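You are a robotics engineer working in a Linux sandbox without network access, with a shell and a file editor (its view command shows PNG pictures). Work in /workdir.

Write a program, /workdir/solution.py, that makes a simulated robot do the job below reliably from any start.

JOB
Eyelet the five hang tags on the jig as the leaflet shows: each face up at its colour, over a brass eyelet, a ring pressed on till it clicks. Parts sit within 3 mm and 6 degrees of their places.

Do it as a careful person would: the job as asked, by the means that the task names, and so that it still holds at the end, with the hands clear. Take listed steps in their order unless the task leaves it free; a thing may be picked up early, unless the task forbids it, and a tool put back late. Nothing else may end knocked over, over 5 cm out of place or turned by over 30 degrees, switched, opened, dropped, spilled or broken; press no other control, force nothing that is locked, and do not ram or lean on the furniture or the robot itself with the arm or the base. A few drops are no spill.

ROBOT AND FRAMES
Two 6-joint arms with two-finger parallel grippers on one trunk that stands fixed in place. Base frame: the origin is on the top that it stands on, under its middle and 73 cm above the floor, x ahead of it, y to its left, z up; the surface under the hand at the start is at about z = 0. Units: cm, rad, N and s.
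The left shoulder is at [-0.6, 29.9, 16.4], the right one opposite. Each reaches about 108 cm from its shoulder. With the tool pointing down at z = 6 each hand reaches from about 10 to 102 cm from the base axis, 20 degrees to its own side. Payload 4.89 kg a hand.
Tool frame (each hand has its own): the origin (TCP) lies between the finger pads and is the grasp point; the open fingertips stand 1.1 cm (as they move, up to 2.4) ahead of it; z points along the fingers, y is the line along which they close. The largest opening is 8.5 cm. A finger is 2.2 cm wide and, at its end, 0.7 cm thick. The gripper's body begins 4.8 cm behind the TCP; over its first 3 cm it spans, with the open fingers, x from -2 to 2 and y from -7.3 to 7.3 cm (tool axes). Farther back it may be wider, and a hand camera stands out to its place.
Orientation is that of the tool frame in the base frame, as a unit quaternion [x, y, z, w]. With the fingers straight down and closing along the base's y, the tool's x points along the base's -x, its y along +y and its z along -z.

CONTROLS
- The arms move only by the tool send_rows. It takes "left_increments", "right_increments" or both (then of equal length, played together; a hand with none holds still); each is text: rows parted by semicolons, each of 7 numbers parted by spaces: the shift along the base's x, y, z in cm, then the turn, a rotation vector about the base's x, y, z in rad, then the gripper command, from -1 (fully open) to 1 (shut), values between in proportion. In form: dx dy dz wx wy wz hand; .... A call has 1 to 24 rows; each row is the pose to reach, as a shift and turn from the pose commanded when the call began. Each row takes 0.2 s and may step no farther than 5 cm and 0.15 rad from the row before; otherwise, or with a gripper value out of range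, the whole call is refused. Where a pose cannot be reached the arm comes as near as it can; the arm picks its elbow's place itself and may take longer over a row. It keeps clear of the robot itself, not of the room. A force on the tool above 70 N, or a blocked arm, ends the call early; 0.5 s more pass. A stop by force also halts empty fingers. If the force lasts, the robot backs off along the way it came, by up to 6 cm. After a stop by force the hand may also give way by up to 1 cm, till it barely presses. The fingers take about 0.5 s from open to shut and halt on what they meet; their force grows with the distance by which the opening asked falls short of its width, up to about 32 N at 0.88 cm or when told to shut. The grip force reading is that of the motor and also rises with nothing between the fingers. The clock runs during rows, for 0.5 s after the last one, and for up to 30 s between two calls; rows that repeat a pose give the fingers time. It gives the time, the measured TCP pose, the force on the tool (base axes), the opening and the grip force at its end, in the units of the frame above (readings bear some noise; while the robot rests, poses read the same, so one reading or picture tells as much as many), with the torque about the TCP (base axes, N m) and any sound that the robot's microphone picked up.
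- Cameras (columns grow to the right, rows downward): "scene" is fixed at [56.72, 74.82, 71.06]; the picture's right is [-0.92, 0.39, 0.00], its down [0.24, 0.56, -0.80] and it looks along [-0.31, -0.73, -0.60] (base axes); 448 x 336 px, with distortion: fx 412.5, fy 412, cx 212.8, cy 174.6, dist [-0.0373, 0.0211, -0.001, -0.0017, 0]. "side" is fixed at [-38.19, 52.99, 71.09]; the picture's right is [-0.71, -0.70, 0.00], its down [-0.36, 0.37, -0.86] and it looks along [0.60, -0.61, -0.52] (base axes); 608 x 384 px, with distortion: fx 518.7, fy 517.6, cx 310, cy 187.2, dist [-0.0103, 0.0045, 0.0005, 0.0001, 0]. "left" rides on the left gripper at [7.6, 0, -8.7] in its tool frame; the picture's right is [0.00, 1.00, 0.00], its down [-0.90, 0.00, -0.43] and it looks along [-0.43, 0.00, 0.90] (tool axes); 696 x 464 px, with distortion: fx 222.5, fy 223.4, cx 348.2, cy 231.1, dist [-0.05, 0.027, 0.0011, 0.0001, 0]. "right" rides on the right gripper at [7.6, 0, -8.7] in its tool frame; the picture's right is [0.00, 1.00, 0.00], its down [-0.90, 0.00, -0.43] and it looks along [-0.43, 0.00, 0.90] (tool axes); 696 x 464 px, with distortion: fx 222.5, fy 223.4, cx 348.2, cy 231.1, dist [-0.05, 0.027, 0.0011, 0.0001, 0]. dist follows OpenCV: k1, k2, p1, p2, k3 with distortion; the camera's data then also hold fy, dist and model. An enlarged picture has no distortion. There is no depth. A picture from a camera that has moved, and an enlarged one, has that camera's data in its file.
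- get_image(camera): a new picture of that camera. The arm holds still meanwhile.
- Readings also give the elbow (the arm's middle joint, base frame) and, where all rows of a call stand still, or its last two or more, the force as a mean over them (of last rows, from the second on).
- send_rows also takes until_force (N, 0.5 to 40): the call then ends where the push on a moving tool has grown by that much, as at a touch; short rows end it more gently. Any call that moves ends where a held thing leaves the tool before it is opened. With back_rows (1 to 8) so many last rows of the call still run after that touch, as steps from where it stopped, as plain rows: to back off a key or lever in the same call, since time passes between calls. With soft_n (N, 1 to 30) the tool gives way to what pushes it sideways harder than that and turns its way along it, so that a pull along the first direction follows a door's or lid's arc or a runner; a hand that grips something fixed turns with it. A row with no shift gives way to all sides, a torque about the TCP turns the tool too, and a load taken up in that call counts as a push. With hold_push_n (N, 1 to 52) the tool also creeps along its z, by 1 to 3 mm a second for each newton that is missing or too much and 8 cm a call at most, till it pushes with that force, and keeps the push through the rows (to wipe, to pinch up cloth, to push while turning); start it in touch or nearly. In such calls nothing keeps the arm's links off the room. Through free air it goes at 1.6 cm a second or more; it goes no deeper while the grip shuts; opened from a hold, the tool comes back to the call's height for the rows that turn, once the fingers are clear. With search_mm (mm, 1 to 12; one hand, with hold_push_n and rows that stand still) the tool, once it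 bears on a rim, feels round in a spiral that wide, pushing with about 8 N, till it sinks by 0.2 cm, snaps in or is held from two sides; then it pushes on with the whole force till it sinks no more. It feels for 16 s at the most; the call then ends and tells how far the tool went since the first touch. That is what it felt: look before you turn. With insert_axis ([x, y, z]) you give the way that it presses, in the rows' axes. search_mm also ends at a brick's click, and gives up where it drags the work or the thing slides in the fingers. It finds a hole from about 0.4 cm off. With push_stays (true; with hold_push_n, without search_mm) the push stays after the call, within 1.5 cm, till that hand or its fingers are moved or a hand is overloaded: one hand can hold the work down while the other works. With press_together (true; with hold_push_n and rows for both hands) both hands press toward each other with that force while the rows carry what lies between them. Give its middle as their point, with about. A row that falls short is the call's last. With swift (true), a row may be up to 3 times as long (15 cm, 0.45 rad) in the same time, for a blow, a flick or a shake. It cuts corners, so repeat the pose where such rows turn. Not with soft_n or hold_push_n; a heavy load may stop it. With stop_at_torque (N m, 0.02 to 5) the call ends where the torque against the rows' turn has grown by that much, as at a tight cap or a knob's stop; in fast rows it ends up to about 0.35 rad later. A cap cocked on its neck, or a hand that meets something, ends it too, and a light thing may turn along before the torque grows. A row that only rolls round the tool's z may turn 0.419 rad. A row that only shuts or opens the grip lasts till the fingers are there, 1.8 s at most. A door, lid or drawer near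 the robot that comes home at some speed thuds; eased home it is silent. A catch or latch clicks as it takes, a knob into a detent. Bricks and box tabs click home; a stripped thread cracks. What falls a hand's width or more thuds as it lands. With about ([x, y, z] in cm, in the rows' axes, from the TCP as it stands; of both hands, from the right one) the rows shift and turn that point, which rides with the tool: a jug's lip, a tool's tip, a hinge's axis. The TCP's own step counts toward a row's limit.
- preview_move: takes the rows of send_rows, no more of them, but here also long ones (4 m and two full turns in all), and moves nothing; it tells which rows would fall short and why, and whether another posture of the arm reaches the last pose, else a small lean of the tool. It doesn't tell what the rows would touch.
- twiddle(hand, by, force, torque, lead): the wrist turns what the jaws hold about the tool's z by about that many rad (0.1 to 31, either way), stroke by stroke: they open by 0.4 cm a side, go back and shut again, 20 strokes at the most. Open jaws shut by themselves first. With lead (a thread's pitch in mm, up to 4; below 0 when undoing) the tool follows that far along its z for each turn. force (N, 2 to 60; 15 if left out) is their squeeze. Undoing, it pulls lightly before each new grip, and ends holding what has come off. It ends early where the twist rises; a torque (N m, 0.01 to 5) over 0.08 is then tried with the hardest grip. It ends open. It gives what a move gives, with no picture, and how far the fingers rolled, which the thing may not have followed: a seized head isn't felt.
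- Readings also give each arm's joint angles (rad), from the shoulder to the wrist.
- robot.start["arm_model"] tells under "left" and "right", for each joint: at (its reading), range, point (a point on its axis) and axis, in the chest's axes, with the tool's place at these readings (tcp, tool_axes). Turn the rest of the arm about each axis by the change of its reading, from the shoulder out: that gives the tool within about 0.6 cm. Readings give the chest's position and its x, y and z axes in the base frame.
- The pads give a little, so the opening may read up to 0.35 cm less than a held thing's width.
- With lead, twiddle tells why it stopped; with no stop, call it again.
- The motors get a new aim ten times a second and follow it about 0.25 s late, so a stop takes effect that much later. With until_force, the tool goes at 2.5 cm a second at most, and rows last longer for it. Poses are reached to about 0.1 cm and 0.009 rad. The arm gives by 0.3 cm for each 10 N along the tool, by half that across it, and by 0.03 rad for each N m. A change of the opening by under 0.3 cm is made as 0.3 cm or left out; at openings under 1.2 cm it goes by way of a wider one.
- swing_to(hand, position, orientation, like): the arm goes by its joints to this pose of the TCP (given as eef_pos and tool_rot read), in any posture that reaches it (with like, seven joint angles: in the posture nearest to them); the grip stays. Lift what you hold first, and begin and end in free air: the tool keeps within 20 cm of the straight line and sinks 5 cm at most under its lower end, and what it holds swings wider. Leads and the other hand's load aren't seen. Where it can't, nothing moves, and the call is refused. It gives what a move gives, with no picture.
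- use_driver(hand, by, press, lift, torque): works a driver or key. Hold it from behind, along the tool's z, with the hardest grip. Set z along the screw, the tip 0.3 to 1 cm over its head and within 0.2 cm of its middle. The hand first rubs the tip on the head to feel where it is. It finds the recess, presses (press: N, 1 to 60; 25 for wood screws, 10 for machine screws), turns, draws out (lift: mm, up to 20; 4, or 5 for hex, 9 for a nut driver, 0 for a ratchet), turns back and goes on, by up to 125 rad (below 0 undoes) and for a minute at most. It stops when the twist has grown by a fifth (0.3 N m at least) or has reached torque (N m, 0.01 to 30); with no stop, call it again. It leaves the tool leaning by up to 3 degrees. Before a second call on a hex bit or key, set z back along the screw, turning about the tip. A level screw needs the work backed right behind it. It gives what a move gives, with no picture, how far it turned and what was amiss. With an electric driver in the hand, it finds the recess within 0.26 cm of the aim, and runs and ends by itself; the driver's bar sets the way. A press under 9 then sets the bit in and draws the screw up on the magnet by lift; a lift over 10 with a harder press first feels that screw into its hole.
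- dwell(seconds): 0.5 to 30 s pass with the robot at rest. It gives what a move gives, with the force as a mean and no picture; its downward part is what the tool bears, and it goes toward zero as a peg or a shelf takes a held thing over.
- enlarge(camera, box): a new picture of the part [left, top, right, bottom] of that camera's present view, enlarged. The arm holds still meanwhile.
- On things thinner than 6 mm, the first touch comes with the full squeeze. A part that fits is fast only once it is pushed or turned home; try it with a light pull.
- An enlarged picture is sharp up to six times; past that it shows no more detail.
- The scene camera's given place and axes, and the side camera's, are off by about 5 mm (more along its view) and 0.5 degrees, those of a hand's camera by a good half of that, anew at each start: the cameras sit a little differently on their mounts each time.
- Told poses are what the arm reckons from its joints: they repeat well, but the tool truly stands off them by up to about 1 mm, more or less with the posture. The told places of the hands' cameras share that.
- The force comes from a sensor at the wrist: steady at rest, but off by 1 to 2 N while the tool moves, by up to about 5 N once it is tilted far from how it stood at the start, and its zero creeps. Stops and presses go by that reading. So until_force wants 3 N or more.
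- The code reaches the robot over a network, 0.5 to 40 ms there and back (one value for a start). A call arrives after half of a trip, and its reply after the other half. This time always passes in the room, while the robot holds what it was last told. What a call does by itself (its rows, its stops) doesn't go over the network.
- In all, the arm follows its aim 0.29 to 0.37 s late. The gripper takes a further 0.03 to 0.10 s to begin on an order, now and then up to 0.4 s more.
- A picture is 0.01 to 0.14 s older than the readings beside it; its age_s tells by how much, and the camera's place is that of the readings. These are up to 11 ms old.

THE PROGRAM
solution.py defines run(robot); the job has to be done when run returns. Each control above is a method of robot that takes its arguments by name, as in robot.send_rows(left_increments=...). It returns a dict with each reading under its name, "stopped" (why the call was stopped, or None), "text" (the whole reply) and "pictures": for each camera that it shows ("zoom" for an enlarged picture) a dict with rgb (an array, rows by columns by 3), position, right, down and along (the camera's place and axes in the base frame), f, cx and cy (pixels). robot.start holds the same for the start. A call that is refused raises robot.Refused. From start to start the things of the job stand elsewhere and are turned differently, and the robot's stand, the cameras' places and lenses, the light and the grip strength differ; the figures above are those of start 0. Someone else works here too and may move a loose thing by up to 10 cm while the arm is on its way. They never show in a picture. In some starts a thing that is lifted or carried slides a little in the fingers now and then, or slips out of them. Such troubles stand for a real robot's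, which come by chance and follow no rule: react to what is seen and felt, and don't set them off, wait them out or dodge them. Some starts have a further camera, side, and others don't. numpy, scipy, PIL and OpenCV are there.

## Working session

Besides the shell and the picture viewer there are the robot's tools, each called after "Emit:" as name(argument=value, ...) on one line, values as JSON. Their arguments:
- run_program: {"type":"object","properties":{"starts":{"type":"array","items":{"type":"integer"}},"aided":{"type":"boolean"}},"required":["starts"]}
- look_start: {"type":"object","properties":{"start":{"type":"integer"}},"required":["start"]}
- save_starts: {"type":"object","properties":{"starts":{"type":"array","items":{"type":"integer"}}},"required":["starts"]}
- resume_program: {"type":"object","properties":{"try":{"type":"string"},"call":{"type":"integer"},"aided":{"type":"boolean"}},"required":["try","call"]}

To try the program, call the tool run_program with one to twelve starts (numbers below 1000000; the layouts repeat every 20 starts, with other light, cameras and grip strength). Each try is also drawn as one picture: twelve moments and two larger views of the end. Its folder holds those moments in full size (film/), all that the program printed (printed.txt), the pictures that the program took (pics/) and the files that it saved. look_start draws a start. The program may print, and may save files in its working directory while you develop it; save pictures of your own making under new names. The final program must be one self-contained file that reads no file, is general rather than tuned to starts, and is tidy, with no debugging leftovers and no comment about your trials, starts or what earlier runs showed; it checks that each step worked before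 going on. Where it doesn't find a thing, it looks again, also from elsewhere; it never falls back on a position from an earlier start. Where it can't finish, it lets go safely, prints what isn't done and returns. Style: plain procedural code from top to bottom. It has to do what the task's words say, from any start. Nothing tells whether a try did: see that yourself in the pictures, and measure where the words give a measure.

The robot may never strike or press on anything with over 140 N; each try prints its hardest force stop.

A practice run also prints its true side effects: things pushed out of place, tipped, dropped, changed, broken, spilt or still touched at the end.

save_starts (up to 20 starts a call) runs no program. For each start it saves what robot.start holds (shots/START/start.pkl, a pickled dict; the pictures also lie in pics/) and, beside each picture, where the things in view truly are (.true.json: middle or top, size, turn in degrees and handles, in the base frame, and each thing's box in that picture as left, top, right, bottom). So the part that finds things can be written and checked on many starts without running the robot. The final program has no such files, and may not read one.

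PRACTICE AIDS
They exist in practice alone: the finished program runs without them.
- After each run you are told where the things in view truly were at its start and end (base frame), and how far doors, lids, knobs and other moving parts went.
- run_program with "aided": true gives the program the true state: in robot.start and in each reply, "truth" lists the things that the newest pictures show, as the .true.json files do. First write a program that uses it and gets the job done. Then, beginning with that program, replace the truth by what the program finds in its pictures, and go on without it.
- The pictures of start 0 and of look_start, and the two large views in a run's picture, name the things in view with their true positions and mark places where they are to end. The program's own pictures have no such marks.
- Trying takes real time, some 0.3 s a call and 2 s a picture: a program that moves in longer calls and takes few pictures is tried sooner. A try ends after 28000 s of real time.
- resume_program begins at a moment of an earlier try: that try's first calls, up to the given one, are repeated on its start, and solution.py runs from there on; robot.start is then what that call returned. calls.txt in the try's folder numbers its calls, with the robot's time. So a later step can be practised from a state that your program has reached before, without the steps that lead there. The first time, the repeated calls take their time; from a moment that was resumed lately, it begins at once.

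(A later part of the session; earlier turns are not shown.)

```bash
cd /workdir; cat dev/src/60_find.py
```

```text
# ---------------------------------------------------------------- finding things

def load_solids(job, hand, view):
    held = job[hand]["held"]
    return [] if held is None else solids_at(SHAPES[held["kind"]]["solids"], view["tool"] @ held["grip"])


def patch_seen(job, view, jig, station, blockers=()):
    """The colour of a station's patch, or None where it is hidden."""
    points = carry(jig, grid(STATION_X[station] + PATCH_AT[0], PATCH_AT[1], 0.6, 0.4, 0.02))
    return colour_at(view, points, solids_at(jig_shape(job["laid"])["solids"], jig) + list(blockers))


def jig_in(job, hand, view, guess, reach, turn):
    """The jig's pose in a view, within reach (cm) and turn (rad) of the guess, or None."""
    shape, exact, blockers = jig_shape(job["laid"]), jig_shape(job["laid"], False), load_solids(job, hand, view)
    guesses = [guess @ spun(angle) for angle in 0.035 * np.arange(-int(turn / 0.035), int(turn / 0.035) + 1)]
    rated = []
    for start in [guess] + [pose for _, pose in search(view, shape, guesses, reach, 3, blockers, count=3)]:
        score, pose = fit(view, shape, start, JIG_SPREAD, 0.7, blockers)
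        # The stations look alike but for their colours, so a fit that is a station off must lose.
        if job[hand]["patches"] is not None:
            colours = [patch_seen(job, view, pose, station, blockers) for station in STATIONS]
            score -= 0.1 * sum(colour is not None and station_for(job, hand, colour) != station
                               for station, colour in enumerate(colours))
        rated.append((score - 0.08 * (apart(pose, guess) > 2 and reach < 20), pose))
    score, pose = max(rated, key=lambda pair: pair[0])
    note("jig", view, score, pose, [pair[0] for pair in rated])
    return fit(view, exact, pose, JIG_SPREAD, 0.2, blockers)[1] if score > 0.55 else None


def find_jig(job, hand):
    """Looks for the jig from above, from one place after another."""
    for x, y, yaw in ((27, 0, 0), (27, -6, np.pi / 2), (27, 6, -np.pi / 2), (34, 0, 0)):
        if go_to(job, hand, tool_pose((x, y, 25), yaw)):
            pose = jig_in(job, hand, look(job, hand), frame((27, 0, MAT_H + PLATE_H)), 22, np.pi)
            if pose is not None:
                job["jig"] = pose
                return True
    return False


def find_leaflet(job, hand):
    if go_to(job, hand, tool_pose((42, 0, 30), 0)):
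        view = look(job, hand)
        guesses = [frame((48, 0, MAT_H), (0, 0, angle)) for angle in np.linspace(-0.4, 0.4, 41)]
        score, pose = search(view, SHAPES["leaflet"], guesses, 14, 3)[0]
        note("leaflet", view, score, pose)
        job["leaflet"] = pose if score > 0.45 else None
    return job["leaflet"] is not None


def feel_plate(job, hand):
    """The height of the plate's middle as the fingertips feel it, or None."""
    job[hand]["opening"] = 1.2
    on_plate = job["jig"] @ frame((0, -0.3, finger_tip(1.2)))
    yaw = tool_yaw(tool_now(job, hand))
    goal = tool_pose(on_plate[:3, 3] - 1.2 * UP, yaw)
    if not go_to(job, hand, shifted(goal, 4.5 * UP)):
        return None
    short = lower(job, hand, goal, UP, 2.4)
    height = tool_now(job, hand)[2, 3] - finger_tip(opening_now(job, hand))
    rise(job, hand, 5)
    return height if short > 0.15 else None


def calibrate(job, hand):
    """Finds how a camera truly sits on its hand: the jig must look the same from four sides, at the height felt."""
    arm, shape = job[hand], jig_shape(job["laid"], False)
    arm["opening"] = FULL_OPENING
    middle = job["jig"][:3, 3]
    ahead = heading(hand, bearing(middle - arm["foot"]), np.linalg.norm((middle - arm["foot"])[:2]))
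    sightings = []
    for roll, height in ((2.3, 12), (0.8, 7), (-0.8, 12), (-2.3, 7)):
        if go_to(job, hand, tool_pose(middle + height * UP, ahead + SIDE[hand] * roll)):
            view = look(job, hand)
            pose = jig_in(job, hand, view, job["jig"], 2, 0.05)
            if pose is not None:
                sightings.append((view, pose, edge_pairs(view, shape, pose, 2)))
    height = feel_plate(job, hand) if len(sightings) >= 3 else None
    if height is None:
        return False
    jig = shifted(job["jig"], (height - middle[2]) * UP)

    def misfit(trial):
        return np.concatenate([misfit_of(pairs, stepped(view["told"], trial[:6]), view["lens"], stepped(jig, trial[6:]))
                               for view, _, pairs in sightings])

    weights, unknowns = np.concatenate([pairs[3] for _, _, pairs in sightings]), np.zeros(12)
    for tolerance in (20, 3, 1):
        unknowns = solve(misfit, weights, unknowns, np.array((.3, .3, .5, .01, .01, .01, 2, 2, .01, .05, .05, .1)), tolerance)
    note("calibration", None, np.median(np.abs(misfit(unknowns))), unknowns, height)
    if np.median(np.abs(misfit(unknowns))) > 0.8:
        return False
    arm["mount_error"], job["jig"] = stepped(np.eye(4), unknowns[:6]), stepped(jig, unknowns[6:])
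    arm["patches"] = patch_tints(job, sightings)
    return arm["patches"] is not None


def grid(x, y, half_x, half_y, z):
    return np.array([(x + dx, y + dy, z) for dx in np.linspace(-half_x, half_x, 7) for dy in np.linspace(-half_y, half_y, 5)])


def tint(colour):
    """Where a colour lies on the colour wheel; near 0 for white and grey."""
    red, green, blue = np.log(np.asarray(colour) + 15)
    return np.array([red - (green + blue) / 2, (green - blue) * np.sqrt(0.75)])


def patch_tints(job, sightings):
    """The tint of each station's colour patch over several views, or None."""
    tints = []
    for station in STATIONS:
        colours = [patch_seen(job, view, pose, station) for view, pose, _ in sightings]
        seen = [tint(colour) for colour in colours if colour is not None]
        if not seen:
            return None
        tints.append(np.median(seen, axis=0))
    return np.array(tints)


def station_for(job, hand, colour):
    """The station whose patch is most like a tag's colour."""
    patches = job[hand]["patches"]
    tints = np.vstack([patches, tint(colour)]) - patches[np.linalg.norm(patches, axis=1).argmin()]
    tints /= np.linalg.norm(tints, axis=1, keepdims=True) + 0.15
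    return int(np.linalg.norm(tints[:-1] - tints[-1], axis=1).argmin())


def resting(kind, place, lean, angle):
    """A round part over place that leans about the level axis at angle, its lowest point on the level of place."""
    shape = SHAPES[kind]
    pose = frame(turn=lean * direction(angle)) @ frame((0, 0, -shape["level"]))
    return shifted(pose, place - carry(pose, shape["rims"][:, :3])[:, 2].min() * UP)


def foot_of(part):
    """The point on the ground under a part's middle."""
    shape = SHAPES[part["kind"]]
    middle = carry(part["pose"], (0, 0, shape["level"]))
    return np.r_[middle[:2], carry(part["pose"], shape["rims"][:, :3])[:, 2].min()]


def kind_by_colour(view, kind, pose):
    """The round part whose colour, brass or black, fills the outline at pose; None if that is hidden."""
    body = np.vstack([round_rim(radius, z, 1)[:, :3] for radius, z in FILLINGS[kind]])
    inside = colour_at(view, carry(pose, body), solids_at(SHAPES[kind]["solids"], pose))
    if inside is None:
        return None
    note("colour", None, kind, inside, inside[:2].mean() - inside[2])
    return "eyelet" if inside[:2].mean() - inside[2] > 20 + 0.12 * inside.mean() else "ring"


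def round_part_in(view, kind, place, reach):
    """A round part near place, upright, leaning or overturned: its pose, or None."""
    shape, best = SHAPES[kind], (0.0, None)
    for lean, count, handicap in LEANS[kind]:
        if best[0] < 0.75:
            guess = search(view, shape, [resting(kind, place, lean, angle) for angle in around(count)], reach, 14)[0][1]
            score, pose = fit(view, shape, guess, (0.4, 0.4, 0.4, 0.2, 0.2, 1e-3), 0.17)
            best = max(best, (score - handicap, pose), key=lambda pair: pair[0])
    score, pose = best
    if score > 0.3 and tilt(pose) < 0.07:
        score, pose = fit(view, shape, frame(pose[:3, 3]), (0.4, 0.4, 0.4, 1e-3, 1e-3, 1e-3), 0.06)
    note(kind, view, score, pose)
    if score < 0.55 or kind_by_colour(view, kind, pose) != kind:
        return None
    # A ring is alike either way up.
    return stepped(pose, (0, 0, RING_H, np.pi, 0, 0)) if kind == "ring" and pose[2, 2] < 0 else pose


def tag_in(view, guess, reach, blockers):
    """A tag near the guess, pointing either way, level or aslant: its pose, or None."""
    shape, best = SHAPES["tag"], (0.0, None)
    level, back = frame(middle_of("tag", guess), (0, 0, bearing(guess[:3, 0]))), frame(-middle_of("tag", np.eye(4)))
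    for slant in [(roll, pitch, 0) for pitch in (0, 0.3, -0.3) for roll in (0, 0.4, -0.4)]:
        for turn in (0, np.pi):
            if best[0] < 0.85:
                guesses = [level @ spun(turn + angle) @ frame(turn=slant) @ back for angle in np.linspace(-.12, .12, 7)]
                start = search(view, shape, guesses, reach, 5, blockers)[0][1]
                score, pose = fit(view, shape, start, (0.4, 0.4, 0.5, 0.2, 0.1, 0.05), 0.4, blockers)
                hole = fit(view, TAG_HOLE, pose, (0.05, 0.05, 0.05, 1e-3, 1e-3, 1e-3), 0.0, blockers)[0]
                best = max(best, (score * min(1.0, 0.4 + hole), pose), key=lambda pair: pair[0])
    note("tag", view, *best)
    return best[1] if best[0] > 0.7 else None


def tag_station(job, hand, view, pose, blockers):
    """The station to which the colour at a tag's pose belongs, or None where that is hidden."""
    colour = colour_at(view, carry(pose, grid(-3.5, 0, 4.2, 1.8, TAG_H)), blockers)
    return None if colour is None else station_for(job, hand, colour)


def tag_blockers(job, skip=None):
    """What may hide a tag, set a little low so that it doesn't hide one that lies on it."""
    solids = solids_at(jig_shape(job["laid"])["solids"], job["jig"])
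    for part in job["loose"]:
        solids += solids_at(SHAPES["tag"]["solids"], part["pose"]) if part["kind"] == "tag" and part is not skip else []
    return solids_at(solids, frame(-0.15 * UP))


def look_closely(job, hand, kind, guess, skip=None):
    """An enlarged look at a loose part within a centimetre of the guess. Gives the part, or None."""
    view = look(job, hand, kind, guess, 1.3)
    if kind != "tag":
        pose = round_part_in(view, kind, foot_of(dict(kind=kind, pose=guess)), 1.0)
        return None if pose is None else dict(kind=kind, pose=pose, station=None)
    blockers = tag_blockers(job, skip)
    pose = tag_in(view, guess, 1.0, blockers)
    station = None if pose is None else tag_station(job, hand, view, pose, blockers)
    return None if station is None else dict(kind=kind, pose=pose, station=station)


def spots(view, kind, masks):
    """Where a wide view shows something small that is brass or black, as the kind is: (strength, point) pairs."""
    scale, eye = 4, view["camera"][:3, 3]
    centre = np.r_[(eye[:2] + view["tool"][:2, 3]) / 2, MAT_H + 0.3]
    image, points, valid = plan_view(view, centre, 42 * scale, scale)
    tone = np.log(np.maximum(image, 0) + 12)
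    sign = (tone[..., :2].mean(2) - tone[..., 2] if kind == "eyelet" else -tone.mean(2)).astype(np.float32)
    wide = cv2.getStructuringElement(cv2.MORPH_ELLIPSE, (4 * scale + 1,) * 2)
    masked = cv2.dilate(hidden(points.reshape(-1, 3), eye, masks).reshape(sign.shape).astype(np.uint8), None) > 0
    small = cv2.GaussianBlur(cv2.morphologyEx(sign, cv2.MORPH_TOPHAT, wide) * ~masked, (0, 0), 0.6 * scale)
    peaks = (small == cv2.dilate(small, wide)) & (cv2.erode(valid.astype(np.uint8), wide) > 0) & (small > 0.15)
    return list(zip(small[peaks], points[peaks]))


def known_parts(job):
    """The kind and pose of each part that is accounted for."""
    return ([(part["kind"], part["pose"]) for part in job["loose"]]
            + [(kind, job["jig"] @ seat(station, kind)) for station, kind in job["laid"]])


def is_new(job, part, eye):
    """Whether a part is none of the known ones: a tag by its colour, a round part by where the eye sees it."""
    if part["kind"] == "tag":
        taken = [each["station"] for each in job["loose"]] + [station for station, kind in job["laid"] if kind == "tag"]
        return part["station"] not in [None] + taken
    sight = middle_of(part["kind"], part["pose"]) - eye
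    return all(np.linalg.norm(np.cross(middle_of(kind, pose) - eye, sight)) > 1.3 * np.linalg.norm(sight)
               for kind, pose in known_parts(job) if kind == part["kind"])


def round_suspects(job, view, kind, jig_too):
    """Where a wide view may show a round part, on the table or else on top of the jig: (score, part) pairs."""
    eye, jig = view["camera"][:3, 3], solids_at(jig_shape(job["laid"])["solids"], job["jig"])
    masks = solids_at([block((0, -LEAFLET_HALF - 1, -1), (20, LEAFLET_HALF + 1, 3))], job["leaflet"])
    masks += [] if jig_too else jig
    for each, pose in known_parts(job):
        if each != "tag" or not jig_too:
            masks += solids_at([block(*solid[1:3]) for solid in SHAPES[each]["solids"][:1]], pose)
    levels = np.arange(job["jig"][2, 3] + 1.5, MAT_H, -0.1)
    for strength, point in spots(view, kind, masks):
        ray = eye + np.outer((levels - eye[2]) / (point[2] - eye[2]), point - eye)
        ground = ray[np.argmax(np.r_[hidden(ray, eye, jig)[:-1], True])]
        place = ground + (ground - eye) * 0.4 / (ground[2] - eye[2]) - 0.4 * UP
        score, pose = search(view, SHAPES[kind], [frame(place)], 0.8, 7)[0]
        yield 1.5 * score * min(1.0, strength / 0.3), dict(kind=kind, pose=pose)


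def tag_suspects(job, hand, view, jig_too):
    """Where a wide view may show a tag, low over the table or else on top of the jig: (score, part) pairs."""
    shape, eye, blockers = SHAPES["tag"], view["camera"][:3, 3], tag_blockers(job)
    for level in (MAT_H + STAND_H, job["jig"][2, 3] + 1.5)[:1 + jig_too]:
        guesses = [frame((*eye[:2], level), (0, 0, angle)) for angle in around(72)]
        for _, guess in search(view, shape, guesses, 26, 3, count=20):
            score, pose = fit(view, shape, guess, (0.5, 0.5, 0.6, 0.15, 0.1, 0.1), 0.6, blockers)
            yield score - 0.15, dict(kind="tag", pose=pose, station=tag_station(job, hand, view, pose, blockers))


def middle_of(kind, pose):
    return carry(pose, ((TAG_NOSE - TAG_TAIL) / 2 if kind == "tag" else 0, 0, SHAPES[kind]["level"]))


def failures(job, part):
    """How often the hand has failed at the place where a part lies."""
    middle = frame(middle_of(part["kind"], part["pose"]))
    return sum(apart(failed, middle) < 0.5 * SHAPES[part["kind"]]["size"] + 1.0 for failed in job["failed"])


def missing(job, kind):
    """How many parts of a kind are neither on the jig nor known to lie somewhere."""
    return len(STATIONS) - sum(each == kind for each, _ in known_parts(job))


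def note_parts(job, hand, view, kind, jig_too):
    """Takes a close look at what a wide view suggests, the likeliest first, and notes the parts that are new."""
    eye, tried = view["camera"][:3, 3], []
    rated = tag_suspects(job, hand, view, jig_too) if kind == "tag" else round_suspects(job, view, kind, jig_too)
    rated = sorted(rated, key=lambda pair: -pair[0])
    note("suspects", view, kind, [(round(score, 2), guess["pose"][:3, 3]) for score, guess in rated])
    for score, guess in rated:
        middle = middle_of(kind, guess["pose"])
        worth = score > 0.45 and apart(guess["pose"], view["camera"]) < 30 and is_new(job, guess, eye)
        if worth and missing(job, kind) > 0 and len(tried) < 8 and all(np.linalg.norm(middle - at) > 1.5 for at in tried):
            tried.append(middle)
            part = look_closely(job, hand, kind, guess["pose"])
            if part is not None and is_new(job, part, eye):
                job["loose"].insert(0, part)


def outlooks_round(job, place):
    """Places (x, y, height, yaw) from which to look for a thing that was lost at place, the nearest first."""
    foot = job["left" if place[1] > 0 else "right"]["foot"]
    outward = bearing(place - foot)
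    x, y, _ = foot + max(WRIST_REACH[0] + 2, np.hypot(*(place - foot)[:2])) * direction(outward)
    return ([(x, y, 17, outward + turn) for turn in (1.8, -1.2, 0.3)]
            + sorted(OUTLOOKS, key=lambda at: np.hypot(*at[:2] - place[:2])))


def survey(job, kinds, lost_at=None):
    """Looks over the table, from one place after another, till all parts of these kinds are accounted for."""
    for x, y, height, yaw in OUTLOOKS if lost_at is None else outlooks_round(job, lost_at):
        wanted = [kind for kind in kinds if missing(job, kind) > 0]
        hand = "left" if y > 0 else "right"
        job[hand]["opening"] = FULL_OPENING
        if wanted and go_to(job, hand, tool_pose((x, y, height), yaw)):
            view = look(job, hand)
            for kind in wanted:
                note_parts(job, hand, view, kind, lost_at is not None)
```

```bash
cd /workdir; cat dev/src/70_steps.py dev/src/80_run.py
```

```text
# ---------------------------------------------------------------- taking parts

def forget(job, part):
    job["loose"] = [each for each in job["loose"] if each is not part]


def holding(job, hand):
    return job[hand]["held"] is not None and opening_now(job, hand) > job[hand]["opening"] + 0.3


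def let_go(job, hand):
    """Opens just wide enough to free the part, and rises clear of it."""
    held, job[hand]["held"] = job[hand]["held"], None
    set_opening(job, hand, max(held["width"], opening_now(job, hand)) + 0.75)
    rise(job, hand, HOVER)


def close_on(job, hand, part, grip, tool):
    """Comes down to the tool pose along the fingers, grips, and lifts. Gives whether the hand holds the part."""
    arm, width, axis = job[hand], grip["width"], -tool[:3, 2]
    arm["opening"] = width + 1.0
    if not move(job, hand, [shifted(tool, 3 * axis)]):
        forget(job, part)
        if lower(job, hand, tool, axis, 1.5) < PARTS[part["kind"]]["spare"]:
            in_hand = inv(tool_now(job, hand)) @ tool @ grip["grip"]
            arm["held"] = dict(part, width=width, grip=shifted(in_hand, (0, -in_hand[1, 3], 0)))
            if abs(set_opening(job, hand, max(0.0, width - 0.9)) - width + 0.05) > 0.4:
                arm["held"] = None
                set_opening(job, hand, width + 0.75)
    move(job, hand, [drawn_back(tool)], stride=1.5)
    return arm["held"] is not None


def take(job, part, hand, poses, grip):
    """Picks a loose part up as planned. Gives whether it did; a part that was touched or not seen is forgotten."""
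    kind, was = part["kind"], part["pose"]
    job[hand]["opening"] = grip["width"] + 2.0
    if not move(job, hand, poses):
        seen = look_closely(job, hand, kind, was, part)
        if seen is None or seen["station"] != part["station"]:
            forget(job, part)
        else:
            part["pose"] = seen["pose"] if kind == "tag" else turned_like(seen["pose"], was)
            if np.linalg.norm(change(was, part["pose"]) / (0.7, 0.7, 2, 0.15, 0.15, 0.15)) > 1:
                return False
            if close_on(job, hand, part, grip, shifted(part["pose"] @ inv(was) @ grip["tool"], -grip["sink"] * UP)):
                return True
    job["failed"].append(grip["tool"])
    return False


def room_round(part, shift, points):
    """How much level room a part would have round it after a shift; less than none where things lie under it."""
    body = SHAPES[part["kind"]]["rims"][:, :3]
    near = points[(points[:, 2] > foot_of(part)[2] + 0.1) & (points[:, 2] < 6)]
    level = frame(part["pose"][:3, 3] + shift, (0, 0, bearing(part["pose"][:3, 0])))
    local = carry(inv(level), near)[:, :2]
    return np.maximum(body[:, :2].min(0) - local, local - body[:, :2].max(0)).max(1).min(initial=1.8)


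def slide_clear(job, part):
    """Slides a part that can't be gripped where it lies toward more room, under the shut fingertips."""
    kind, points = part["kind"], obstacle_points(job, skip=part)
    way = max((direction(angle) for angle in around(16)),
              key=lambda way: sum(room_round(part, reach * way, points) for reach in (1.0, 2.0, 3.0, 3.0)))
    top = middle_of(kind, part["pose"]) + (0.0 if kind == "tag" else SHAPES[kind]["level"]) * UP
    fingertips = dict(kind=None, grip=inv(tool_pose(finger_tip(0) * UP, 0)), width=0.0)
    job["failed"].append(frame(top))
    for hand in HANDS if top[1] > 0 else HANDS[::-1]:
        for _, tool in set_downs(job, hand, fingertips, frame(top + 0.5 * UP), points)[:3]:
            job[hand]["opening"] = 0.0
            if go_to(job, hand, hover_over(tool)):
                if lower(job, hand, shifted(tool, -1.2 * UP), UP, 2.4) > 0.15:
                    start = job[hand]["aim"]
                    play(job, hand, [start] * 3 + steps_through(start, [shifted(start, 3.0 * way)], 0.2), hold_push_n=5)
                rise(job, hand, HOVER)
                forget(job, part)
                return


def see_grip(job, hand):
    """Measures how the held part lies between the pads. Gives whether it is seen there."""
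    held = job[hand]["held"]
    kind, grip, shape = held["kind"], held["grip"], SHAPES[held["kind"]]
    if kind != "tag":
        grip = grip @ spun(bearing(grip[1, :3]) - np.pi / 2)
    view = look(job, hand, kind, tool_now(job, hand) @ grip, 0.8)
    expected, pivot = view["tool"] @ grip, frame(carry(inv(grip), (0, 0, finger_tip(held["width"]) - 0.5)))
    starts, spread = [expected], (0.4, 0.1, 0.3, 0.15 if kind == "tag" else 0.02, 0.3, 0.02)
    for pitches in ((0,), (-0.1, 0.1), (-0.2, -0.35, -0.5, -0.7), (0.2, 0.35, 0.5, 0.7)):
        guesses = [expected @ pivot @ frame(turn=(0, pitch, 0)) @ inv(pivot) for pitch in pitches]
        starts.append(search(view, shape, guesses, 1.0, 16)[0][1])
    fits = [fit(view, shape, start, spread, 0.15, expected=expected) for start in starts]
    score, pose = max(fits, key=lambda pair: pair[0])
    note("grip " + kind, view, score, pose, change(np.eye(4), inv(expected) @ pose), [pair[0] for pair in fits])
    if score > 0.42:
        held["grip"] = inv(view["tool"]) @ pose
    return score > 0.42


# ---------------------------------------------------------------- laying parts on the jig

def laid_solids(job, station, kinds):
    return [solid for kind in kinds if (station, kind) in job["laid"]
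            for solid in solids_at(SHAPES[kind]["solids"], job["jig"] @ seat(station, kind))]


def track_jig(job, hand):
    """Checks from where the hand stands that the jig is still in its place, and follows it if not."""
    was = job["jig"]
    pose = jig_in(job, hand, look(job, hand), was, 11, 0.04)
    if pose is None:
        find_jig(job, hand)
        return False
    job["jig"] = pose
    return apart(pose, was) < 1.0


def peg_of(kind):
    return "anvil" if kind == "eyelet" else "eyelet"


def peg_in_sight(job, hand, station, tool):
    """Whether the camera, with the hand at tool, sees past the held part to the peg that it goes over."""
    held = job[hand]["held"]
    shape, pose = SHAPES[peg_of(held["kind"])], job["jig"] @ seat(station, peg_of(held["kind"]))
    blockers = solids_at(gripper_solids(opening_now(job, hand), 0.2), tool)
    blockers += solids_at(SHAPES[held["kind"]]["solids"], tool @ held["grip"])
    points = carry(pose, shape["rims"][::4, :3])
    camera = camera_at(job, hand, tool)
    pixels = to_pixels(camera, job[hand]["lens"], points)
    inside = ((pixels > 20) & (pixels < job[hand]["picture_size"] - 20)).all(1)
    return np.mean(inside & ~hidden(points, camera[:3, 3], blockers)) > 0.85


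def see_seat(job, hand, station, kind):
    """Where a part is to go, measured on the pin or the eyelet that it goes over; None if that isn't there."""
    peg = peg_of(kind)
    expected, target = job["jig"] @ seat(station, peg), job["jig"] @ seat(station, kind)
    if not peg_in_sight(job, hand, station, tool_now(job, hand)):
        return target
    view = look(job, hand, peg, expected, 0.8)
    blockers = load_solids(job, hand, view) + laid_solids(job, station, ["tag"])
    guess = search(view, SHAPES[peg], [expected], 0.4, 30, blockers)[0][1]
    score, pose = fit(view, SHAPES[peg], guess, (0.2, 0.2, 0.06, 0.003, 0.003, 1e-3), 0.08, blockers, expected)
    note("seat " + peg, view, score, pose, change(expected, pose))
    return shifted(target, pose[:3, 3] - expected[:3, 3]) if score > 0.45 else None


def viewpoints(job, hand, station, tool):
    """Poses near the hover from which the peg can be seen, the nearest first, and last the hover itself."""
    forward = direction(tool_yaw(tool))
    aside = np.cross(UP, forward)
    aside *= 1 if (job["jig"][:3, 3] - tool[:3, 3]) @ aside > 0 else -1
    shifts = [(0, 0), (-2, 0), (0, 5.5), (0, -5.5), (3, 5.5), (3, -5.5), (0, 7), (0, -7)]
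    poses = [shifted(hover_over(tool), a * forward + b * aside) for a, b in shifts]
    return [pose for pose in poses if peg_in_sight(job, hand, station, pose)] + [hover_over(tool)]


def bring(job, hand, station, skip=0):
    """Carries the held part to where its seat can be seen; skip picks another side. Gives whether it got there."""
    target = job["jig"] @ seat(station, job[hand]["held"]["kind"])
    tools = [tool for _, tool in set_downs(job, hand, job[hand]["held"], target, obstacle_points(job, target=target))]
    for tool in (tools[skip:] + tools[:skip])[:10]:
        for stop in viewpoints(job, hand, station, tool):
            poses = route_to(job, hand, stop, [hover_over(tool), tool])
            if poses is not None:
                return not move(job, hand, poses)
    return False


def thread(job, hand, target, feel):
    """Lowers the held part over its peg, feeling round for it if asked. Gives whether it may be let go."""
    kind, grip = job[hand]["held"]["kind"], job[hand]["held"]["grip"]
    depth, axis = PARTS[kind]["peg"] - PARTS[kind]["seat"], target[:3, 2]
    goal = (target if kind == "tag" else turned_like(target, tool_now(job, hand) @ grip)) @ inv(grip)
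    if move(job, hand, [hover_over(goal), shifted(goal, (depth + 1.2) * axis)], stride=2.0):
        return False
    short = lower(job, hand, shifted(goal, -0.15 * axis), axis, depth + 0.55) - 0.15
    note("thread", None, kind, short, change(goal, tool_now(job, hand)))
    if feel and abs(short - depth) < 0.35 and holding(job, hand):
        play(job, hand, [job[hand]["aim"]] * 3, hold_push_n=8, search_mm=3, insert_axis=list(-axis))
        short = (tool_now(job, hand)[:3, 3] - goal[:3, 3]) @ axis
        note("felt", None, kind, short, change(goal, tool_now(job, hand)))
    if short < depth - 0.3:
        return True
    rise(job, hand, HOVER)
    return False


def seated(job, hand, station, kind):
    """The pose of a part that the hand's camera shows in its seat, or None."""
    expected, shape = job["jig"] @ seat(station, kind), SHAPES[kind]
    view = look(job, hand, kind, expected, 0.9)
    blockers = laid_solids(job, station, list(PARTS)[list(PARTS).index(kind) + 1:])
    guess = search(view, shape, [expected], 0.6, 10 if kind == "tag" else 20, blockers)[0][1]
    spread = (0.3, 0.3, 0.15, 0.05, 0.05, 0.05 if kind == "tag" else 1e-3)
    score, pose = fit(view, shape, guess, spread, 0.12, blockers, expected)
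    off = change(np.eye(4), inv(expected) @ pose)
    note("seated " + kind, view, score, pose, off)
    limits = (0.5, 0.5, 0.4, 0.1, 0.06, 0.06) if kind == "tag" else (0.5, 0.5, 0.4, 0.12, 0.12, 1.0)
    right_colour = kind == "tag" or kind_by_colour(view, kind, pose) == kind
    return pose if score > 0.5 and right_colour and (np.abs(off) < limits).all() else None


def stand_over(job, hand, station, turn=0.0):
    """Brings an empty, upright hand over a station, this one if it can, about turn from how it stands.

    Gives the hand that stands there, or None.
    """
    target = job["jig"] @ seat(station, "ring")
    points, yaw = obstacle_points(job, target=target), tool_yaw(tool_now(job, hand)) + turn
    as_if = dict(kind="ring", grip=inv(grip_on("ring", 0, 0)), width=2 * RING_R)
    for each in (hand, other(hand)):
        options = set_downs(job, each, as_if, turned_like(target, spun(yaw)), points)
        options.sort(key=lambda pair: pair[0] + 0.5 * abs(wrapped(tool_yaw(pair[1]) - yaw)))
        for _, tool in options[:8]:
            park(job, other(each))
            poses = route_to(job, each, hover_over(tool), [tool])
            if poses is not None:
                job[each]["opening"] = 5.2
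                return None if move(job, each, poses) else each
    return None


def confirm(job, hand, station, kind):
    """Whether a part sits in its seat, as seen from where the hand is or else from another side."""
    if seated(job, hand, station, kind) is not None:
        return True
    hand = stand_over(job, hand, station, 1.6)
    if hand is not None:
        track_jig(job, hand)
    return hand is not None and seated(job, hand, station, kind) is not None


def set_aside(job, hand):
    """Sets the held part down in a free place, or else where the hand is."""
    held, points = job[hand]["held"], obstacle_points(job)
    tools = (tool for place in free_places(job, held) for _, tool in set_downs(job, hand, held, place, points)[:5])
    for tool in tools:
        poses = route_to(job, hand, hover_over(tool), [tool])
        if poses is not None:
            move(job, hand, poses)
            break
    if holding(job, hand):
        lower(job, hand, shifted(job[hand]["aim"], -carry(job[hand]["aim"] @ held["grip"], 0.3 * UP)[2] * UP), UP, 2.6)
    let_go(job, hand)


def lay(job, hand, station):
    """Lays the held part in its seat, and ends with an empty hand. Gives whether the part sits there."""
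    kind, misses, tracked = job[hand]["held"]["kind"], 0, False
    for _ in range(7):
        there = holding(job, hand) and bring(job, hand, station, 3 * misses)
        if not holding(job, hand):
            break
        if there and not tracked and not track_jig(job, hand):
            tracked = True
            continue
        target = see_seat(job, hand, station, kind) if there and see_grip(job, hand) else None
        if target is not None and (thread(job, hand, target, misses > 0) or not holding(job, hand)):
            let_go(job, hand)
            return confirm(job, hand, station, kind)
        misses, tracked = misses + 1, False
        if misses == 4:
            break
    if holding(job, hand):
        set_aside(job, hand)
    else:
        job[hand]["held"] = None
    return False


def press(job, hand, station):
    """Presses a ring with the shut fingertips, harder step by step, till it clicks. Gives whether it did."""
    clicks = job["clicks"]
    for attempt in range(3):
        hand = stand_over(job, hand, station, 1.2 * attempt)
        if hand is None:
            return False
        if attempt:
            track_jig(job, hand)
        ring = seated(job, hand, station, "ring")
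        if ring is None:
            continue
        axis, top = job["jig"][:3, 2], ring[:3, 3] + (RING_H + finger_tip(0)) * job["jig"][:3, 2]
        goal = frame(top, lean_to(axis)) @ tool_pose((0, 0, 0), tool_yaw(tool_now(job, hand)))
        set_opening(job, hand, 0.0)
        move(job, hand, [shifted(goal, 2 * axis)])
        idle, depth = np.array(job["reading"][hand + "_force"]), 0.0
        short = lower(job, hand, shifted(goal, -0.7 * axis), axis, 1.4) - 0.7
        touch = job[hand]["aim"]
        while abs(short) < 0.55 and job["clicks"] == clicks and depth < 3.2:
            push = (job["reading"][hand + "_force"] - idle) @ axis
            if push > PRESS_LIMIT - 3:
                break
            depth += min(12.0, PRESS_LIMIT - push) * GIVE
            if play(job, hand, steps_through(job[hand]["aim"], [shifted(touch, -depth * axis)], 0.2), pressing=True):
                break
        note("press", None, station, short, depth, job["reading"][hand + "_force"], job["clicks"] - clicks)
        play(job, hand, steps_through(job[hand]["aim"], [shifted(touch, 0.4 * axis)], 0.25))
        rise(job, hand, HOVER - 1)
        if job["clicks"] > clicks:
            return True
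    return False


# ---------------------------------------------------------------- the job

def prepare(job):
    """Clears the hands, finds the leaflet and the jig, and calibrates both cameras. Gives whether all that worked."""
    for hand in HANDS:
        tool = tool_now(job, hand)
        move(job, hand, [shifted(tool, (40 - tool[2, 3]) * UP), tool_pose((38, tool[1, 3], 40), 0)])
    if not any(find_leaflet(job, hand) for hand in HANDS):
        return False
    return all(any(find_jig(job, hand) and calibrate(job, hand) for _ in range(3)) for hand in HANDS)


def fill(job, station, kind):
    """Fetches a part for a station and lays it there. Gives the hand that did it, or None."""
    lost_at = None
    for _ in range(12):
        if lost_at is not None or not parts_for(job, station, kind):
            survey(job, [kind], lost_at)
        parts = parts_for(job, station, kind)
        if not parts:
            return None
        part, target = parts[0], job["jig"] @ seat(station, kind)
        overturned = kind != "tag" and tilt(part["pose"]) > 0.7
        if overturned:
            grips, target = righting_grips(part), free_places(job, part)[failures(job, part) % 6]
        else:
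            grips = tag_grips(part) if kind == "tag" else round_grips(part)
        plan, last_seen = plan_grip(job, part, grips, target), part["pose"]
        if failures(job, part) % 2 and (plan is None or kind == "tag" and tilt(part["pose"]) > 0.1):
            slide_clear(job, part)
        elif plan is None:
            job["failed"].append(frame(middle_of(kind, part["pose"])))
        elif take(job, part, *plan):
            hand = plan[0]
            if overturned:
                set_aside(job, hand)
            elif lay(job, hand, station):
                job["laid"].add((station, kind))
                return hand
            last_seen = tool_now(job, hand)
        lost_at = last_seen[:3, 3] if missing(job, kind) > 0 else None
    return None


def parts_for(job, station, kind):
    """The loose parts that would do, but for a tag under another. The one found last may lie in the way: it is first."""
    parts = [part for part in job["loose"] if part["kind"] == kind and part["station"] in (None, station)]
    if kind == "tag":
        face = grid(-3.4, 0, 4.7, 1.9, TAG_H + 0.1)
        parts = [part for part in parts
                 if not hidden(carry(part["pose"], face), 1e3 * UP, tag_blockers(job, part)).any()]
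    return sorted(parts, key=lambda part: failures(job, part))


def run(robot):
    job = new_job(robot)
    if prepare(job):
        survey(job, ["tag", "eyelet", "ring"])
        job["homes"] = [dict(part) for part in job["loose"]]
        below = None
        for kind in PARTS:
            # A second round takes up what had to wait for its neighbours.
            for station in [*STATIONS, *STATIONS]:
                if (station, kind) not in job["laid"] and (below is None or (station, below) in job["laid"]):
                    clicks = job["clicks"]
                    hand = fill(job, station, kind)
                    if kind == "ring" and hand is not None and (job["clicks"] > clicks or press(job, hand, station)):
                        job["pressed"].add(station)
            below = kind
    for hand in HANDS:
        park(job, hand)
    for station in STATIONS:
        undone = [kind + " not laid" for kind in PARTS if (station, kind) not in job["laid"]]
        if station not in job["pressed"]:
            print("Not done at station %d: %s" % (station + 1, ", ".join(undone + ["ring not pressed home"])))
```

```bash
cd /workdir; cat dev/dbg.py dev/drop.py dev/story.py dev/show.py dev/ed.py dev/exp5.py; ls runs; python3 dev/story.py 021_start200 | tail -150
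```

```text
# ---- development hooks
import pickle
np.set_printoptions(precision=3,suppress=True,linewidth=220)
LOG=open('log.txt','w',buffering=1)
VIEWS=[]
def short(x):
    if isinstance(x,np.ndarray) and x.shape==(4,4): return '<%s %s>'%(np.round(x[:3,3],2),np.round(Rotation.from_matrix(x[:3,:3]).as_rotvec(),3))
    if isinstance(x,float): return '%.3f'%x
    if isinstance(x,(list,tuple)): return '['+' '.join(short(y) for y in x)+']'
    return str(x)
NOTES=open('notes.pkl','wb')
def note(what,view,*a):
    print(what,'' if view is None else 'v%03d'%view['id'],*[short(x) for x in a],file=LOG)
    pickle.dump((what,None if view is None else view['id'],a),NOTES); NOTES.flush()
_make_view=make_view
def make_view(picture,mount,mount_error,opening):
    v=_make_view(picture,mount,mount_error,opening); v['id']=len(VIEWS)
    p=dict(picture); p['rgb']=cv2.imencode('.png',np.asarray(picture['rgb']))[1]
    pickle.dump((p,mount,mount_error,opening),open('v%03d.pkl'%v['id'],'wb')); VIEWS.append(1)
    return v
CALLS=[0]; LAST=[None]
class Counted:
    def __init__(s,r): s.r=r; s.start=r.start; s.Refused=r.Refused
    def __getattr__(s,n):
        f=getattr(s.r,n)
        def g(**k):
            CALLS[0]+=1
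            r=f(**k); LAST[0]=r
            return r
        return g
_new_job=new_job
def new_job(robot): return _new_job(Counted(robot))
_play=play
def play(job,hand,poses,**o):
    t=_play(job,hand,poses,**o); r=job['reading']
    extra={k:v for k,v in r.items() if not any(s in k for s in ('eef_pos','tool_rot','_force','mean force','_ft_','_width','joint','_elbow','chest','truth','pictures','text','stopped')) and k!='t'}
    print('   c%d t%.1f %s n%d'%(CALLS[0],r['t'],hand[0],len(poses)),np.round(poses[-1][:3,3],2),'err',np.round(change(poses[-1],tool_now(job,hand))[:3],2),'F',r[hand+'_force'],'w',r[hand+'_width'],r[hand+'_grasp_force'],o or '',(t or '')[:90],extra or '',file=LOG)
    return t
_passable=passable
def passable(job,hand,poses):
    ok=_passable(job,hand,poses)
    if not ok: print('      preview no',hand,short(poses[-1]),len(poses),LAST[0]['text'].split('(',1)[-1][:60].replace('\n',' '),file=LOG)
    return ok
def traced(name):
    f=globals()[name]
    def g(job,*a,**k):
        print('>',name,*[short(x['pose']) if isinstance(x,dict) else short(x) for x in a[:2]],file=LOG)
        r=f(job,*a,**k); print('<',name,short(r),'c%d'%CALLS[0],file=LOG); return r
    globals()[name]=g
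for n in ('slide_clear','take','lay','press','survey','set_aside','find_jig','fill'): traced(n)


# ---- practice only: drops parts on purpose
import random
DROP=dict(held=None,left=None,count={})
DROP_P=dict(eyelet=0.3,tag=1,ring=0.3)
_fill=fill
def fill(job,station,kind):
    DROP['key']=(station,kind); return _fill(job,station,kind)
_move=move
def move(job,hand,waypoints,stride=3.5,**o):
    held=job[hand]['held']
    if held is not None and held is not DROP['held']:
        if 'rng' not in DROP: DROP['rng']=random.Random(int(1e4*job['jig'][0,3]))
        n=DROP['count'].get(DROP['key'],0); DROP['count'][DROP['key']]=n+1
        DROP['held']=held
        DROP['left']=DROP['rng'].randint(1,15) if DROP['rng'].random()<DROP_P[held['kind']]*(1,0.2,0)[min(n,2)] else None
    if held is None or DROP['left'] is None or o: return _move(job,hand,waypoints,stride,**o)
    poses=steps_through(job[hand]['aim'],waypoints,stride); k=DROP['left']
    if k>=len(poses):
        DROP['left']=k-len(poses); return _move(job,hand,waypoints,stride,**o)
    DROP['left']=None
    poses=(poses+[poses[-1]]*3)[:k+3]
    name=hand+'_increments'; rows=rows_for(job,hand,poses)[name].split(';')
    g=float(np.clip(1-2*(held['width']+0.8)/FULL_OPENING,-1,1))
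    rows=[r if i<k else ' '.join(r.split()[:6]+['%.3f'%g]) for i,r in enumerate(rows)]
    r=job['reading']=job['robot'].send_rows(**{name:';'.join(rows)})
    job[hand]['aim']=tool_now(job,hand)
    print('   c%d t%.1f DROPPED row %d'%(CALLS[0],r['t'],k),np.round(poses[min(k,len(poses)-1)][:3,3],1),r.get('heard'),'left the tool',file=LOG)
    set_opening(job,hand,job[hand]['opening'])
    return 'dropped'
# story.py RUN [fill prefix...] : condensed account of the recovery steps
import sys,re
L=open('/workdir/runs/%s/log.txt'%sys.argv[1]).read().split('\n'); want=sys.argv[2:]; on=False
def pz(l):
    m=re.search(r'<\[([^\]]*)\] \[([^\]]*)\]>',l)
    if not m: return ''
    import numpy as np
    from scipy.spatial.transform import Rotation as R
    p=[float(x) for x in m.group(1).split()]; r=R.from_rotvec([float(x) for x in m.group(2).split()]).as_matrix()
    return '(%.1f %.1f %.2f t%.2f)'%(*p,np.arccos(np.clip(r[2,2],-1,1)))
out=[]
for l in L:
    if l.startswith('> fill'):
        on=not want or any(l[7:].replace(' ','').startswith(w) or l[9:].startswith(w) for w in want)
        if on: out.append('\n'+l[7:]+':')
        continue
    if not on: continue
    w=l.split()
    if not w: continue
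    if 'DROPPED' in l: out.append('DROP'+l[l.index('['):l.index(']')+1].replace('  ',' '))
    elif 'left the tool' in l: out.append('SLIP@'+w[0])
    elif w[0] in('eyelet','ring','tag'): out.append('%s=%s%s'%(w[1],w[2][1:4],pz(l) if float(w[2])>0.5 else ''))
    elif w[0]=='suspects': out.append('[look %s]'%w[1])
    elif w[0]=='<' and w[1] in('take','lay','press'): out.append('%s:%s@%s'%(w[1],w[2][0],w[-1]))
    elif w[0]=='>' and w[1] in('set_aside','slide_clear'): out.append(w[1].upper())
    elif w[0] in('grip','seated','seat') and float(w[3])<0.6: out.append('%s!%s=%s'%(w[0],w[2],w[3][1:4]))
    elif w[0] in('thread','felt') and abs(float(w[2]))>0.25: out.append('%s!%s'%(w[0],w[2]))
print(' '.join(out))
# show.py run out cols scale filter...  : overlays of the noted fits
exec(open('/workdir/dev/lib.py').read())
def notes(run):
    f=open(run+'/notes.pkl','rb'); N=[]
    while True:
        try: N.append(pickle.load(f))
        except Exception: return N
if __name__=='__main__':
    run,cols,sc=sys.argv[1],int(sys.argv[2]),float(sys.argv[3]); N=notes(run); ims=[]
    for a in sys.argv[4:]:
        ids=[int(a)] if a.isdigit() else [n[1] for n in N if n[0].startswith(a) and n[1] is not None]
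        for i in dict.fromkeys(ids):
            v=load_view(f'{run}/v{i:03d}.pkl'); items=[]; txt='v%d'%i
            for w,j,x in N:
                k=w.split()[-1]
                if j==i and (k in SHAPES or k=='jig') and len(x)>1 and isinstance(x[1],np.ndarray):
                    items.append((SHAPES[k] if k in SHAPES else jig_shape(()),x[1])); txt+=' %s %.2f'%(w,x[0])
            im=overlay(v,items); cv2.putText(im,txt,(5,22),0,0.8,(0,255,255),2); ims.append(im)
    sheet(ims,cols,'/workdir/dev/m.png',sc)
def sub(p,a,b,new):
    p='/workdir/dev/src/'+p; s=open(p).read(); i=s.index(a); j=s.index(b,i) if b else len(s)
    open(p,'w').write(s[:i]+new+s[j:])
def rep(p,a,new,n=1):
    p='/workdir/dev/src/'+p; s=open(p).read(); assert s.count(a)==n,(p,a,s.count(a)); open(p,'w').write(s.replace(a,new))

import re
def run(robot):
    hand='right'
    job=dict(robot=robot,reading=robot.start,clicks=0)
    job[hand]=dict(aim=read_tool(robot.start,hand),opening=2.2,held=None,parked=False,foot=np.array([6.,-42,0]))
    move(job,hand,[tool_pose((30,-32,12),0.4)])
    foot=job[hand]['foot']; first=[True]
    def dmin(b,rel,pitch,z,opening=2.2,roll=0.0):
        job[hand]['opening']=opening
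        def at(d,zz): return frame(foot+d*direction(b)+zz*UP)@tool_pose((0,0,0),b+rel,pitch)@frame(turn=(roll,0,0))@inv(frame((0,0,2.45)))
        ds=np.linspace(17,6.5,22)
        poses=[at(22,8),at(19,z)]+[at(d,z) for d in ds]
        t=robot.preview_move(**rows_for(job,hand,poses))['text']
        if first[0]: print(t[:1500]); first[0]=False
        m=re.search(r'row (\d+): ([^;]*);',t)
        if not m: return ' all '
        k=int(m.group(1))-3
        return ('%4.1f'%ds[k-1] if k>0 else ' -- ')+{'b':'b','o':'o'}.get(m.group(2).split()[-1][0],'s')
    for b in (0.45,1.2):
        for z in (0.5,5.5):
            print('bearing',b,'z',z,'  pitch 0.45 0.6 0.75 0.9 1.05 1.2 1.35')
            for rel in (-1.2,-0.8,-0.4,0,0.4,0.8,1.2):
                print('  rel %5.1f'%rel,*[dmin(b,rel,p,z) for p in (0.45,0.6,0.75,0.9,1.05,1.2,1.35)])
    for o in (0.0,1.6,3.2,5.0,8.5):
        print('opening',o,*[dmin(0.45,0,p,0.5,o) for p in (0.45,0.6,0.75,0.9,1.05,1.2,1.35)])
002_start0
003_start26
004_start0
005_start7
006_start0
007_start0
007_start21
007_start42
007_start8
008_start0
009_start0
010_start0
011_start0
011_start4
012_start0
012_start1
012_start2
012_start3
012_start4
012_start5
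013_start6
013_start7
013_start8
014_start6
015_start7
016_start7
017_start106
017_start107
017_start108
017_start109
017_start110
017_start111
017_start112
018_start108
018_start111
018_start113
018_start114
018_start115
018_start116
018_start117
018_start118
018_start119
019_start113
020_start113
020_start114
021_start200
021_start201
021_start202
021_start203
021_start204
021_start205

0 eyelet: v032=.81(16.3 -23.6 0.73 t0.00) take:T@c91 lay:T@c102 
1 eyelet: v037=.81(23.8 -18.6 0.64 t0.00) take:T@c111 lay:T@c122 
2 eyelet: v042=.86(17.1 -36.1 0.41 t0.00) take:T@c135 lay:T@c146 
3 eyelet: v047=.82(26.6 -32.7 0.51 t0.00) take:F@c156 [look v048] v049=.87(26.0 -25.8 0.56 t0.00) v050=.81(26.1 -25.8 0.56 t0.00) take:T@c170 DROP[30.4 1.8 10.6] lay:F@c173 [look v051] v052=.63(31.2 -2.0 3.33 t1.97) v053=.73(31.4 -2.0 3.30 t2.03) take:T@c193 SET_ASIDE [look v054] v055=.83(35.5 -19.9 0.23 t0.00) v056=.85(35.6 -20.0 0.60 t0.00) take:T@c216 lay:T@c227 
4 eyelet: v061=.82(26.3 -22.5 0.65 t0.00) take:T@c236 DROP[ 31.4 -11.  10. ] lay:F@c239 [look v062] v063=.84(30.4 -13.3 0.28 t0.00) v064=.82(30.6 -13.3 0.62 t0.00) take:T@c252 lay:T@c263 
0 tag: v069=.92(27.2 28.4 1.54 t0.00) take:T@c275 DROP[27.6 21.5 9.7] lay:F@c278 [look v070] v071=.88(28.1 21.6 1.56 t0.03) v072=.94(28.0 21.5 1.77 t0.02) take:F@c292 [look v073] v074=.85(29.4 21.9 1.62 t0.06) v075=.92(29.3 21.9 1.73 t0.03) take:F@c306 [look v076] v077=.89(30.1 22.4 1.49 t0.07) v078=.93(30.1 22.4 1.42 t0.07) take:F@c320 [look v079] v080=.90(30.3 22.7 0.99 t0.17) 
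1 tag: v081=.93(40.1 20.9 1.55 t0.01) take:T@c334 DROP[34.8 13.2 9.7] lay:F@c337 [look v082] v083=.73(37.1 19.5 1.35 t0.50) v084=.93(37.0 19.4 1.58 t0.48) take:F@c351 [look v085] v086=.95(37.0 19.4 1.61 t0.49) SLIDE_CLEAR [look v087] v088=.94(36.8 19.2 1.56 t0.47) v089=.96(36.8 19.1 1.57 t0.47) take:F@c375 [look v090] v091=.95(36.8 19.1 1.56 t0.47) SLIDE_CLEAR [look v092] v093=.96(36.4 19.2 1.54 t0.46) v094=.94(36.4 19.2 1.55 t0.46) take:F@c401 [look v095] v096=.96(36.4 19.2 1.56 t0.45) SLIDE_CLEAR [look v097] v098=.95(36.3 19.2 1.54 t0.45) v099=.91(36.3 19.2 1.52 t0.45) take:F@c427 [look v100] v101=.95(36.2 19.2 1.54 t0.45) SLIDE_CLEAR [look v102] v103=.96(36.2 19.2 1.54 t0.45) v104=.91(36.2 19.2 1.53 t0.45) take:F@c455 [look v105] v106=.96(36.2 19.2 1.55 t0.45) SLIDE_CLEAR [look v107] v108=.96(36.1 19.1 1.55 t0.45) v109=.95(36.2 19.1 1.55 t0.45) take:F@c481 
2 tag: v110=.80(27.1 35.5 1.58 t0.01) take:T@c492 DROP[28.4 35.2 9.6] lay:F@c495 [look v111] v112=.96(36.0 19.2 1.66 t0.22) v113=.85(29.3 34.7 0.75 t0.21) v114=.80(29.3 34.6 1.00 t0.18) take:T@c509 lay:T@c521 
3 tag: v119=.48 take:F@c525 [look v120] v121=.51(28.4 21.8 1.07 t0.38) [look v122] v123=.71(28.4 21.6 1.18 t0.15) v124=.71(28.4 21.6 1.15 t0.16) take:F@c544 [look v125] [look v126] [look v127] [look v128] [look v129] [look v130] v131=.35 [look v132] v133=.43 v134=.45 [look v135] [look v136] [look v137] [look v138] [look v139] [look v140] [look v141] [look v142] [look v143] 
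4 tag: v144=.98(40.1 28.2 1.53 t0.00) take:T@c621 DROP[39.2 28.2 9.5] lay:F@c624 [look v145] v146=.95(40.1 28.2 1.50 t0.00) [look v147] [look v148] [look v149] [look v150] [look v151] [look v152] [look v153] [look v154] v155=.52(-6.8 -0.5 1.38 t0.54) [look v156] [look v157] [look v158] [look v159] [look v160] [look v161] [look v162] v163=.98(40.1 28.2 1.52 t0.01) take:T@c696 lay:T@c708 
0 tag: SLIDE_CLEAR [look v168] v169=.84(28.0 23.1 1.55 t0.05) v170=.38 [look v171] [look v172] [look v173] [look v174] [look v175] [look v176] [look v177] [look v178] [look v179] [look v180] [look v181] [look v182] [look v183] [look v184] [look v185] v186=.91(27.9 23.0 1.72 t0.04) take:F@c793 [look v187] v188=.84(28.5 24.0 1.98 t0.14) [look v189] [look v190] [look v191] [look v192] [look v193] [look v194] v195=.49 [look v196] [look v197] [look v198] [look v199] [look v200] [look v201] [look v202] [look v203] [look v204] SLIDE_CLEAR [look v205] v206=.84(30.2 22.5 1.66 t0.07) [look v207] v208=.46 [look v209] v210=.55(28.1 21.6 1.76 t0.08) [look v211] v212=.47 [look v213] v214=.43 [look v215] [look v216] [look v217] v218=.45 [look v219] [look v220] [look v221] [look v222] [look v223] [look v224] [look v225] [look v226] v227=.94(30.2 22.4 1.69 t0.03) take:F@c939 [look v228] v229=.87(30.4 22.9 1.61 t0.06) v230=.92(28.0 21.4 1.37 t0.06) v231=.92(30.4 22.8 1.67 t0.03) take:F@c954 [look v232] v233=.85(30.5 23.3 1.56 t0.07) v234=.93(30.5 23.2 1.60 t0.04) take:F@c970 [look v235] v236=.89(30.7 23.4 0.96 t0.15) SLIDE_CLEAR [look v237] v238=.86(31.8 24.0 0.85 t0.13) v239=.91(31.7 24.0 0.80 t0.13) take:F@c996 [look v240] v241=.86(31.9 24.3 0.82 t0.12) SLIDE_CLEAR [look v242] v243=.86(31.9 24.3 0.82 t0.12) SLIDE_CLEAR [look v244] v245=.86(32.0 24.3 0.80 t0.12) v246=.92(32.0 24.3 0.82 t0.12) DROP[27.4 26.2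 5.8] take:T@c1034 lay:F@c1034 [look v247] v248=.86(32.0 24.6 0.79 t0.12) v249=.93(32.1 24.5 0.78 t0.12) take:F@c1048 
1 tag: SLIDE_CLEAR [look v250] v251=.96(36.1 19.1 1.54 t0.45) v252=.83(32.1 24.9 0.81 t0.13) SLIDE_CLEAR [look v253] v254=.97(36.1 19.0 1.54 t0.45) SLIDE_CLEAR [look v255] v256=.96(36.0 19.0 1.54 t0.45) SLIDE_CLEAR [look v257] v258=.96(36.0 19.0 1.54 t0.45) SLIDE_CLEAR [look v259] v260=.96(35.9 19.0 1.54 t0.45) SLIDE_CLEAR [look v261] v262=.96(35.9 19.0 1.51 t0.45) 
3 tag: v263=.73(29.2 22.6 1.28 t0.09) take:F@c1115 
2 ring: v264=.78(32.7 -39.4 0.59 t0.00) DROP[ 32.7 -39.4  5.9] take:T@c1127 lay:F@c1127 [look v265] v266=.60(32.7 -39.2 0.10 t0.00) v267=.77(32.7 -39.4 0.59 t0.00) take:T@c1140 lay:T@c1151 press:T@c1163 
4 ring: v273=.78(29.9 -18.4 0.59 t0.00) take:T@c1172 lay:T@c1183 press:T@c1196
```

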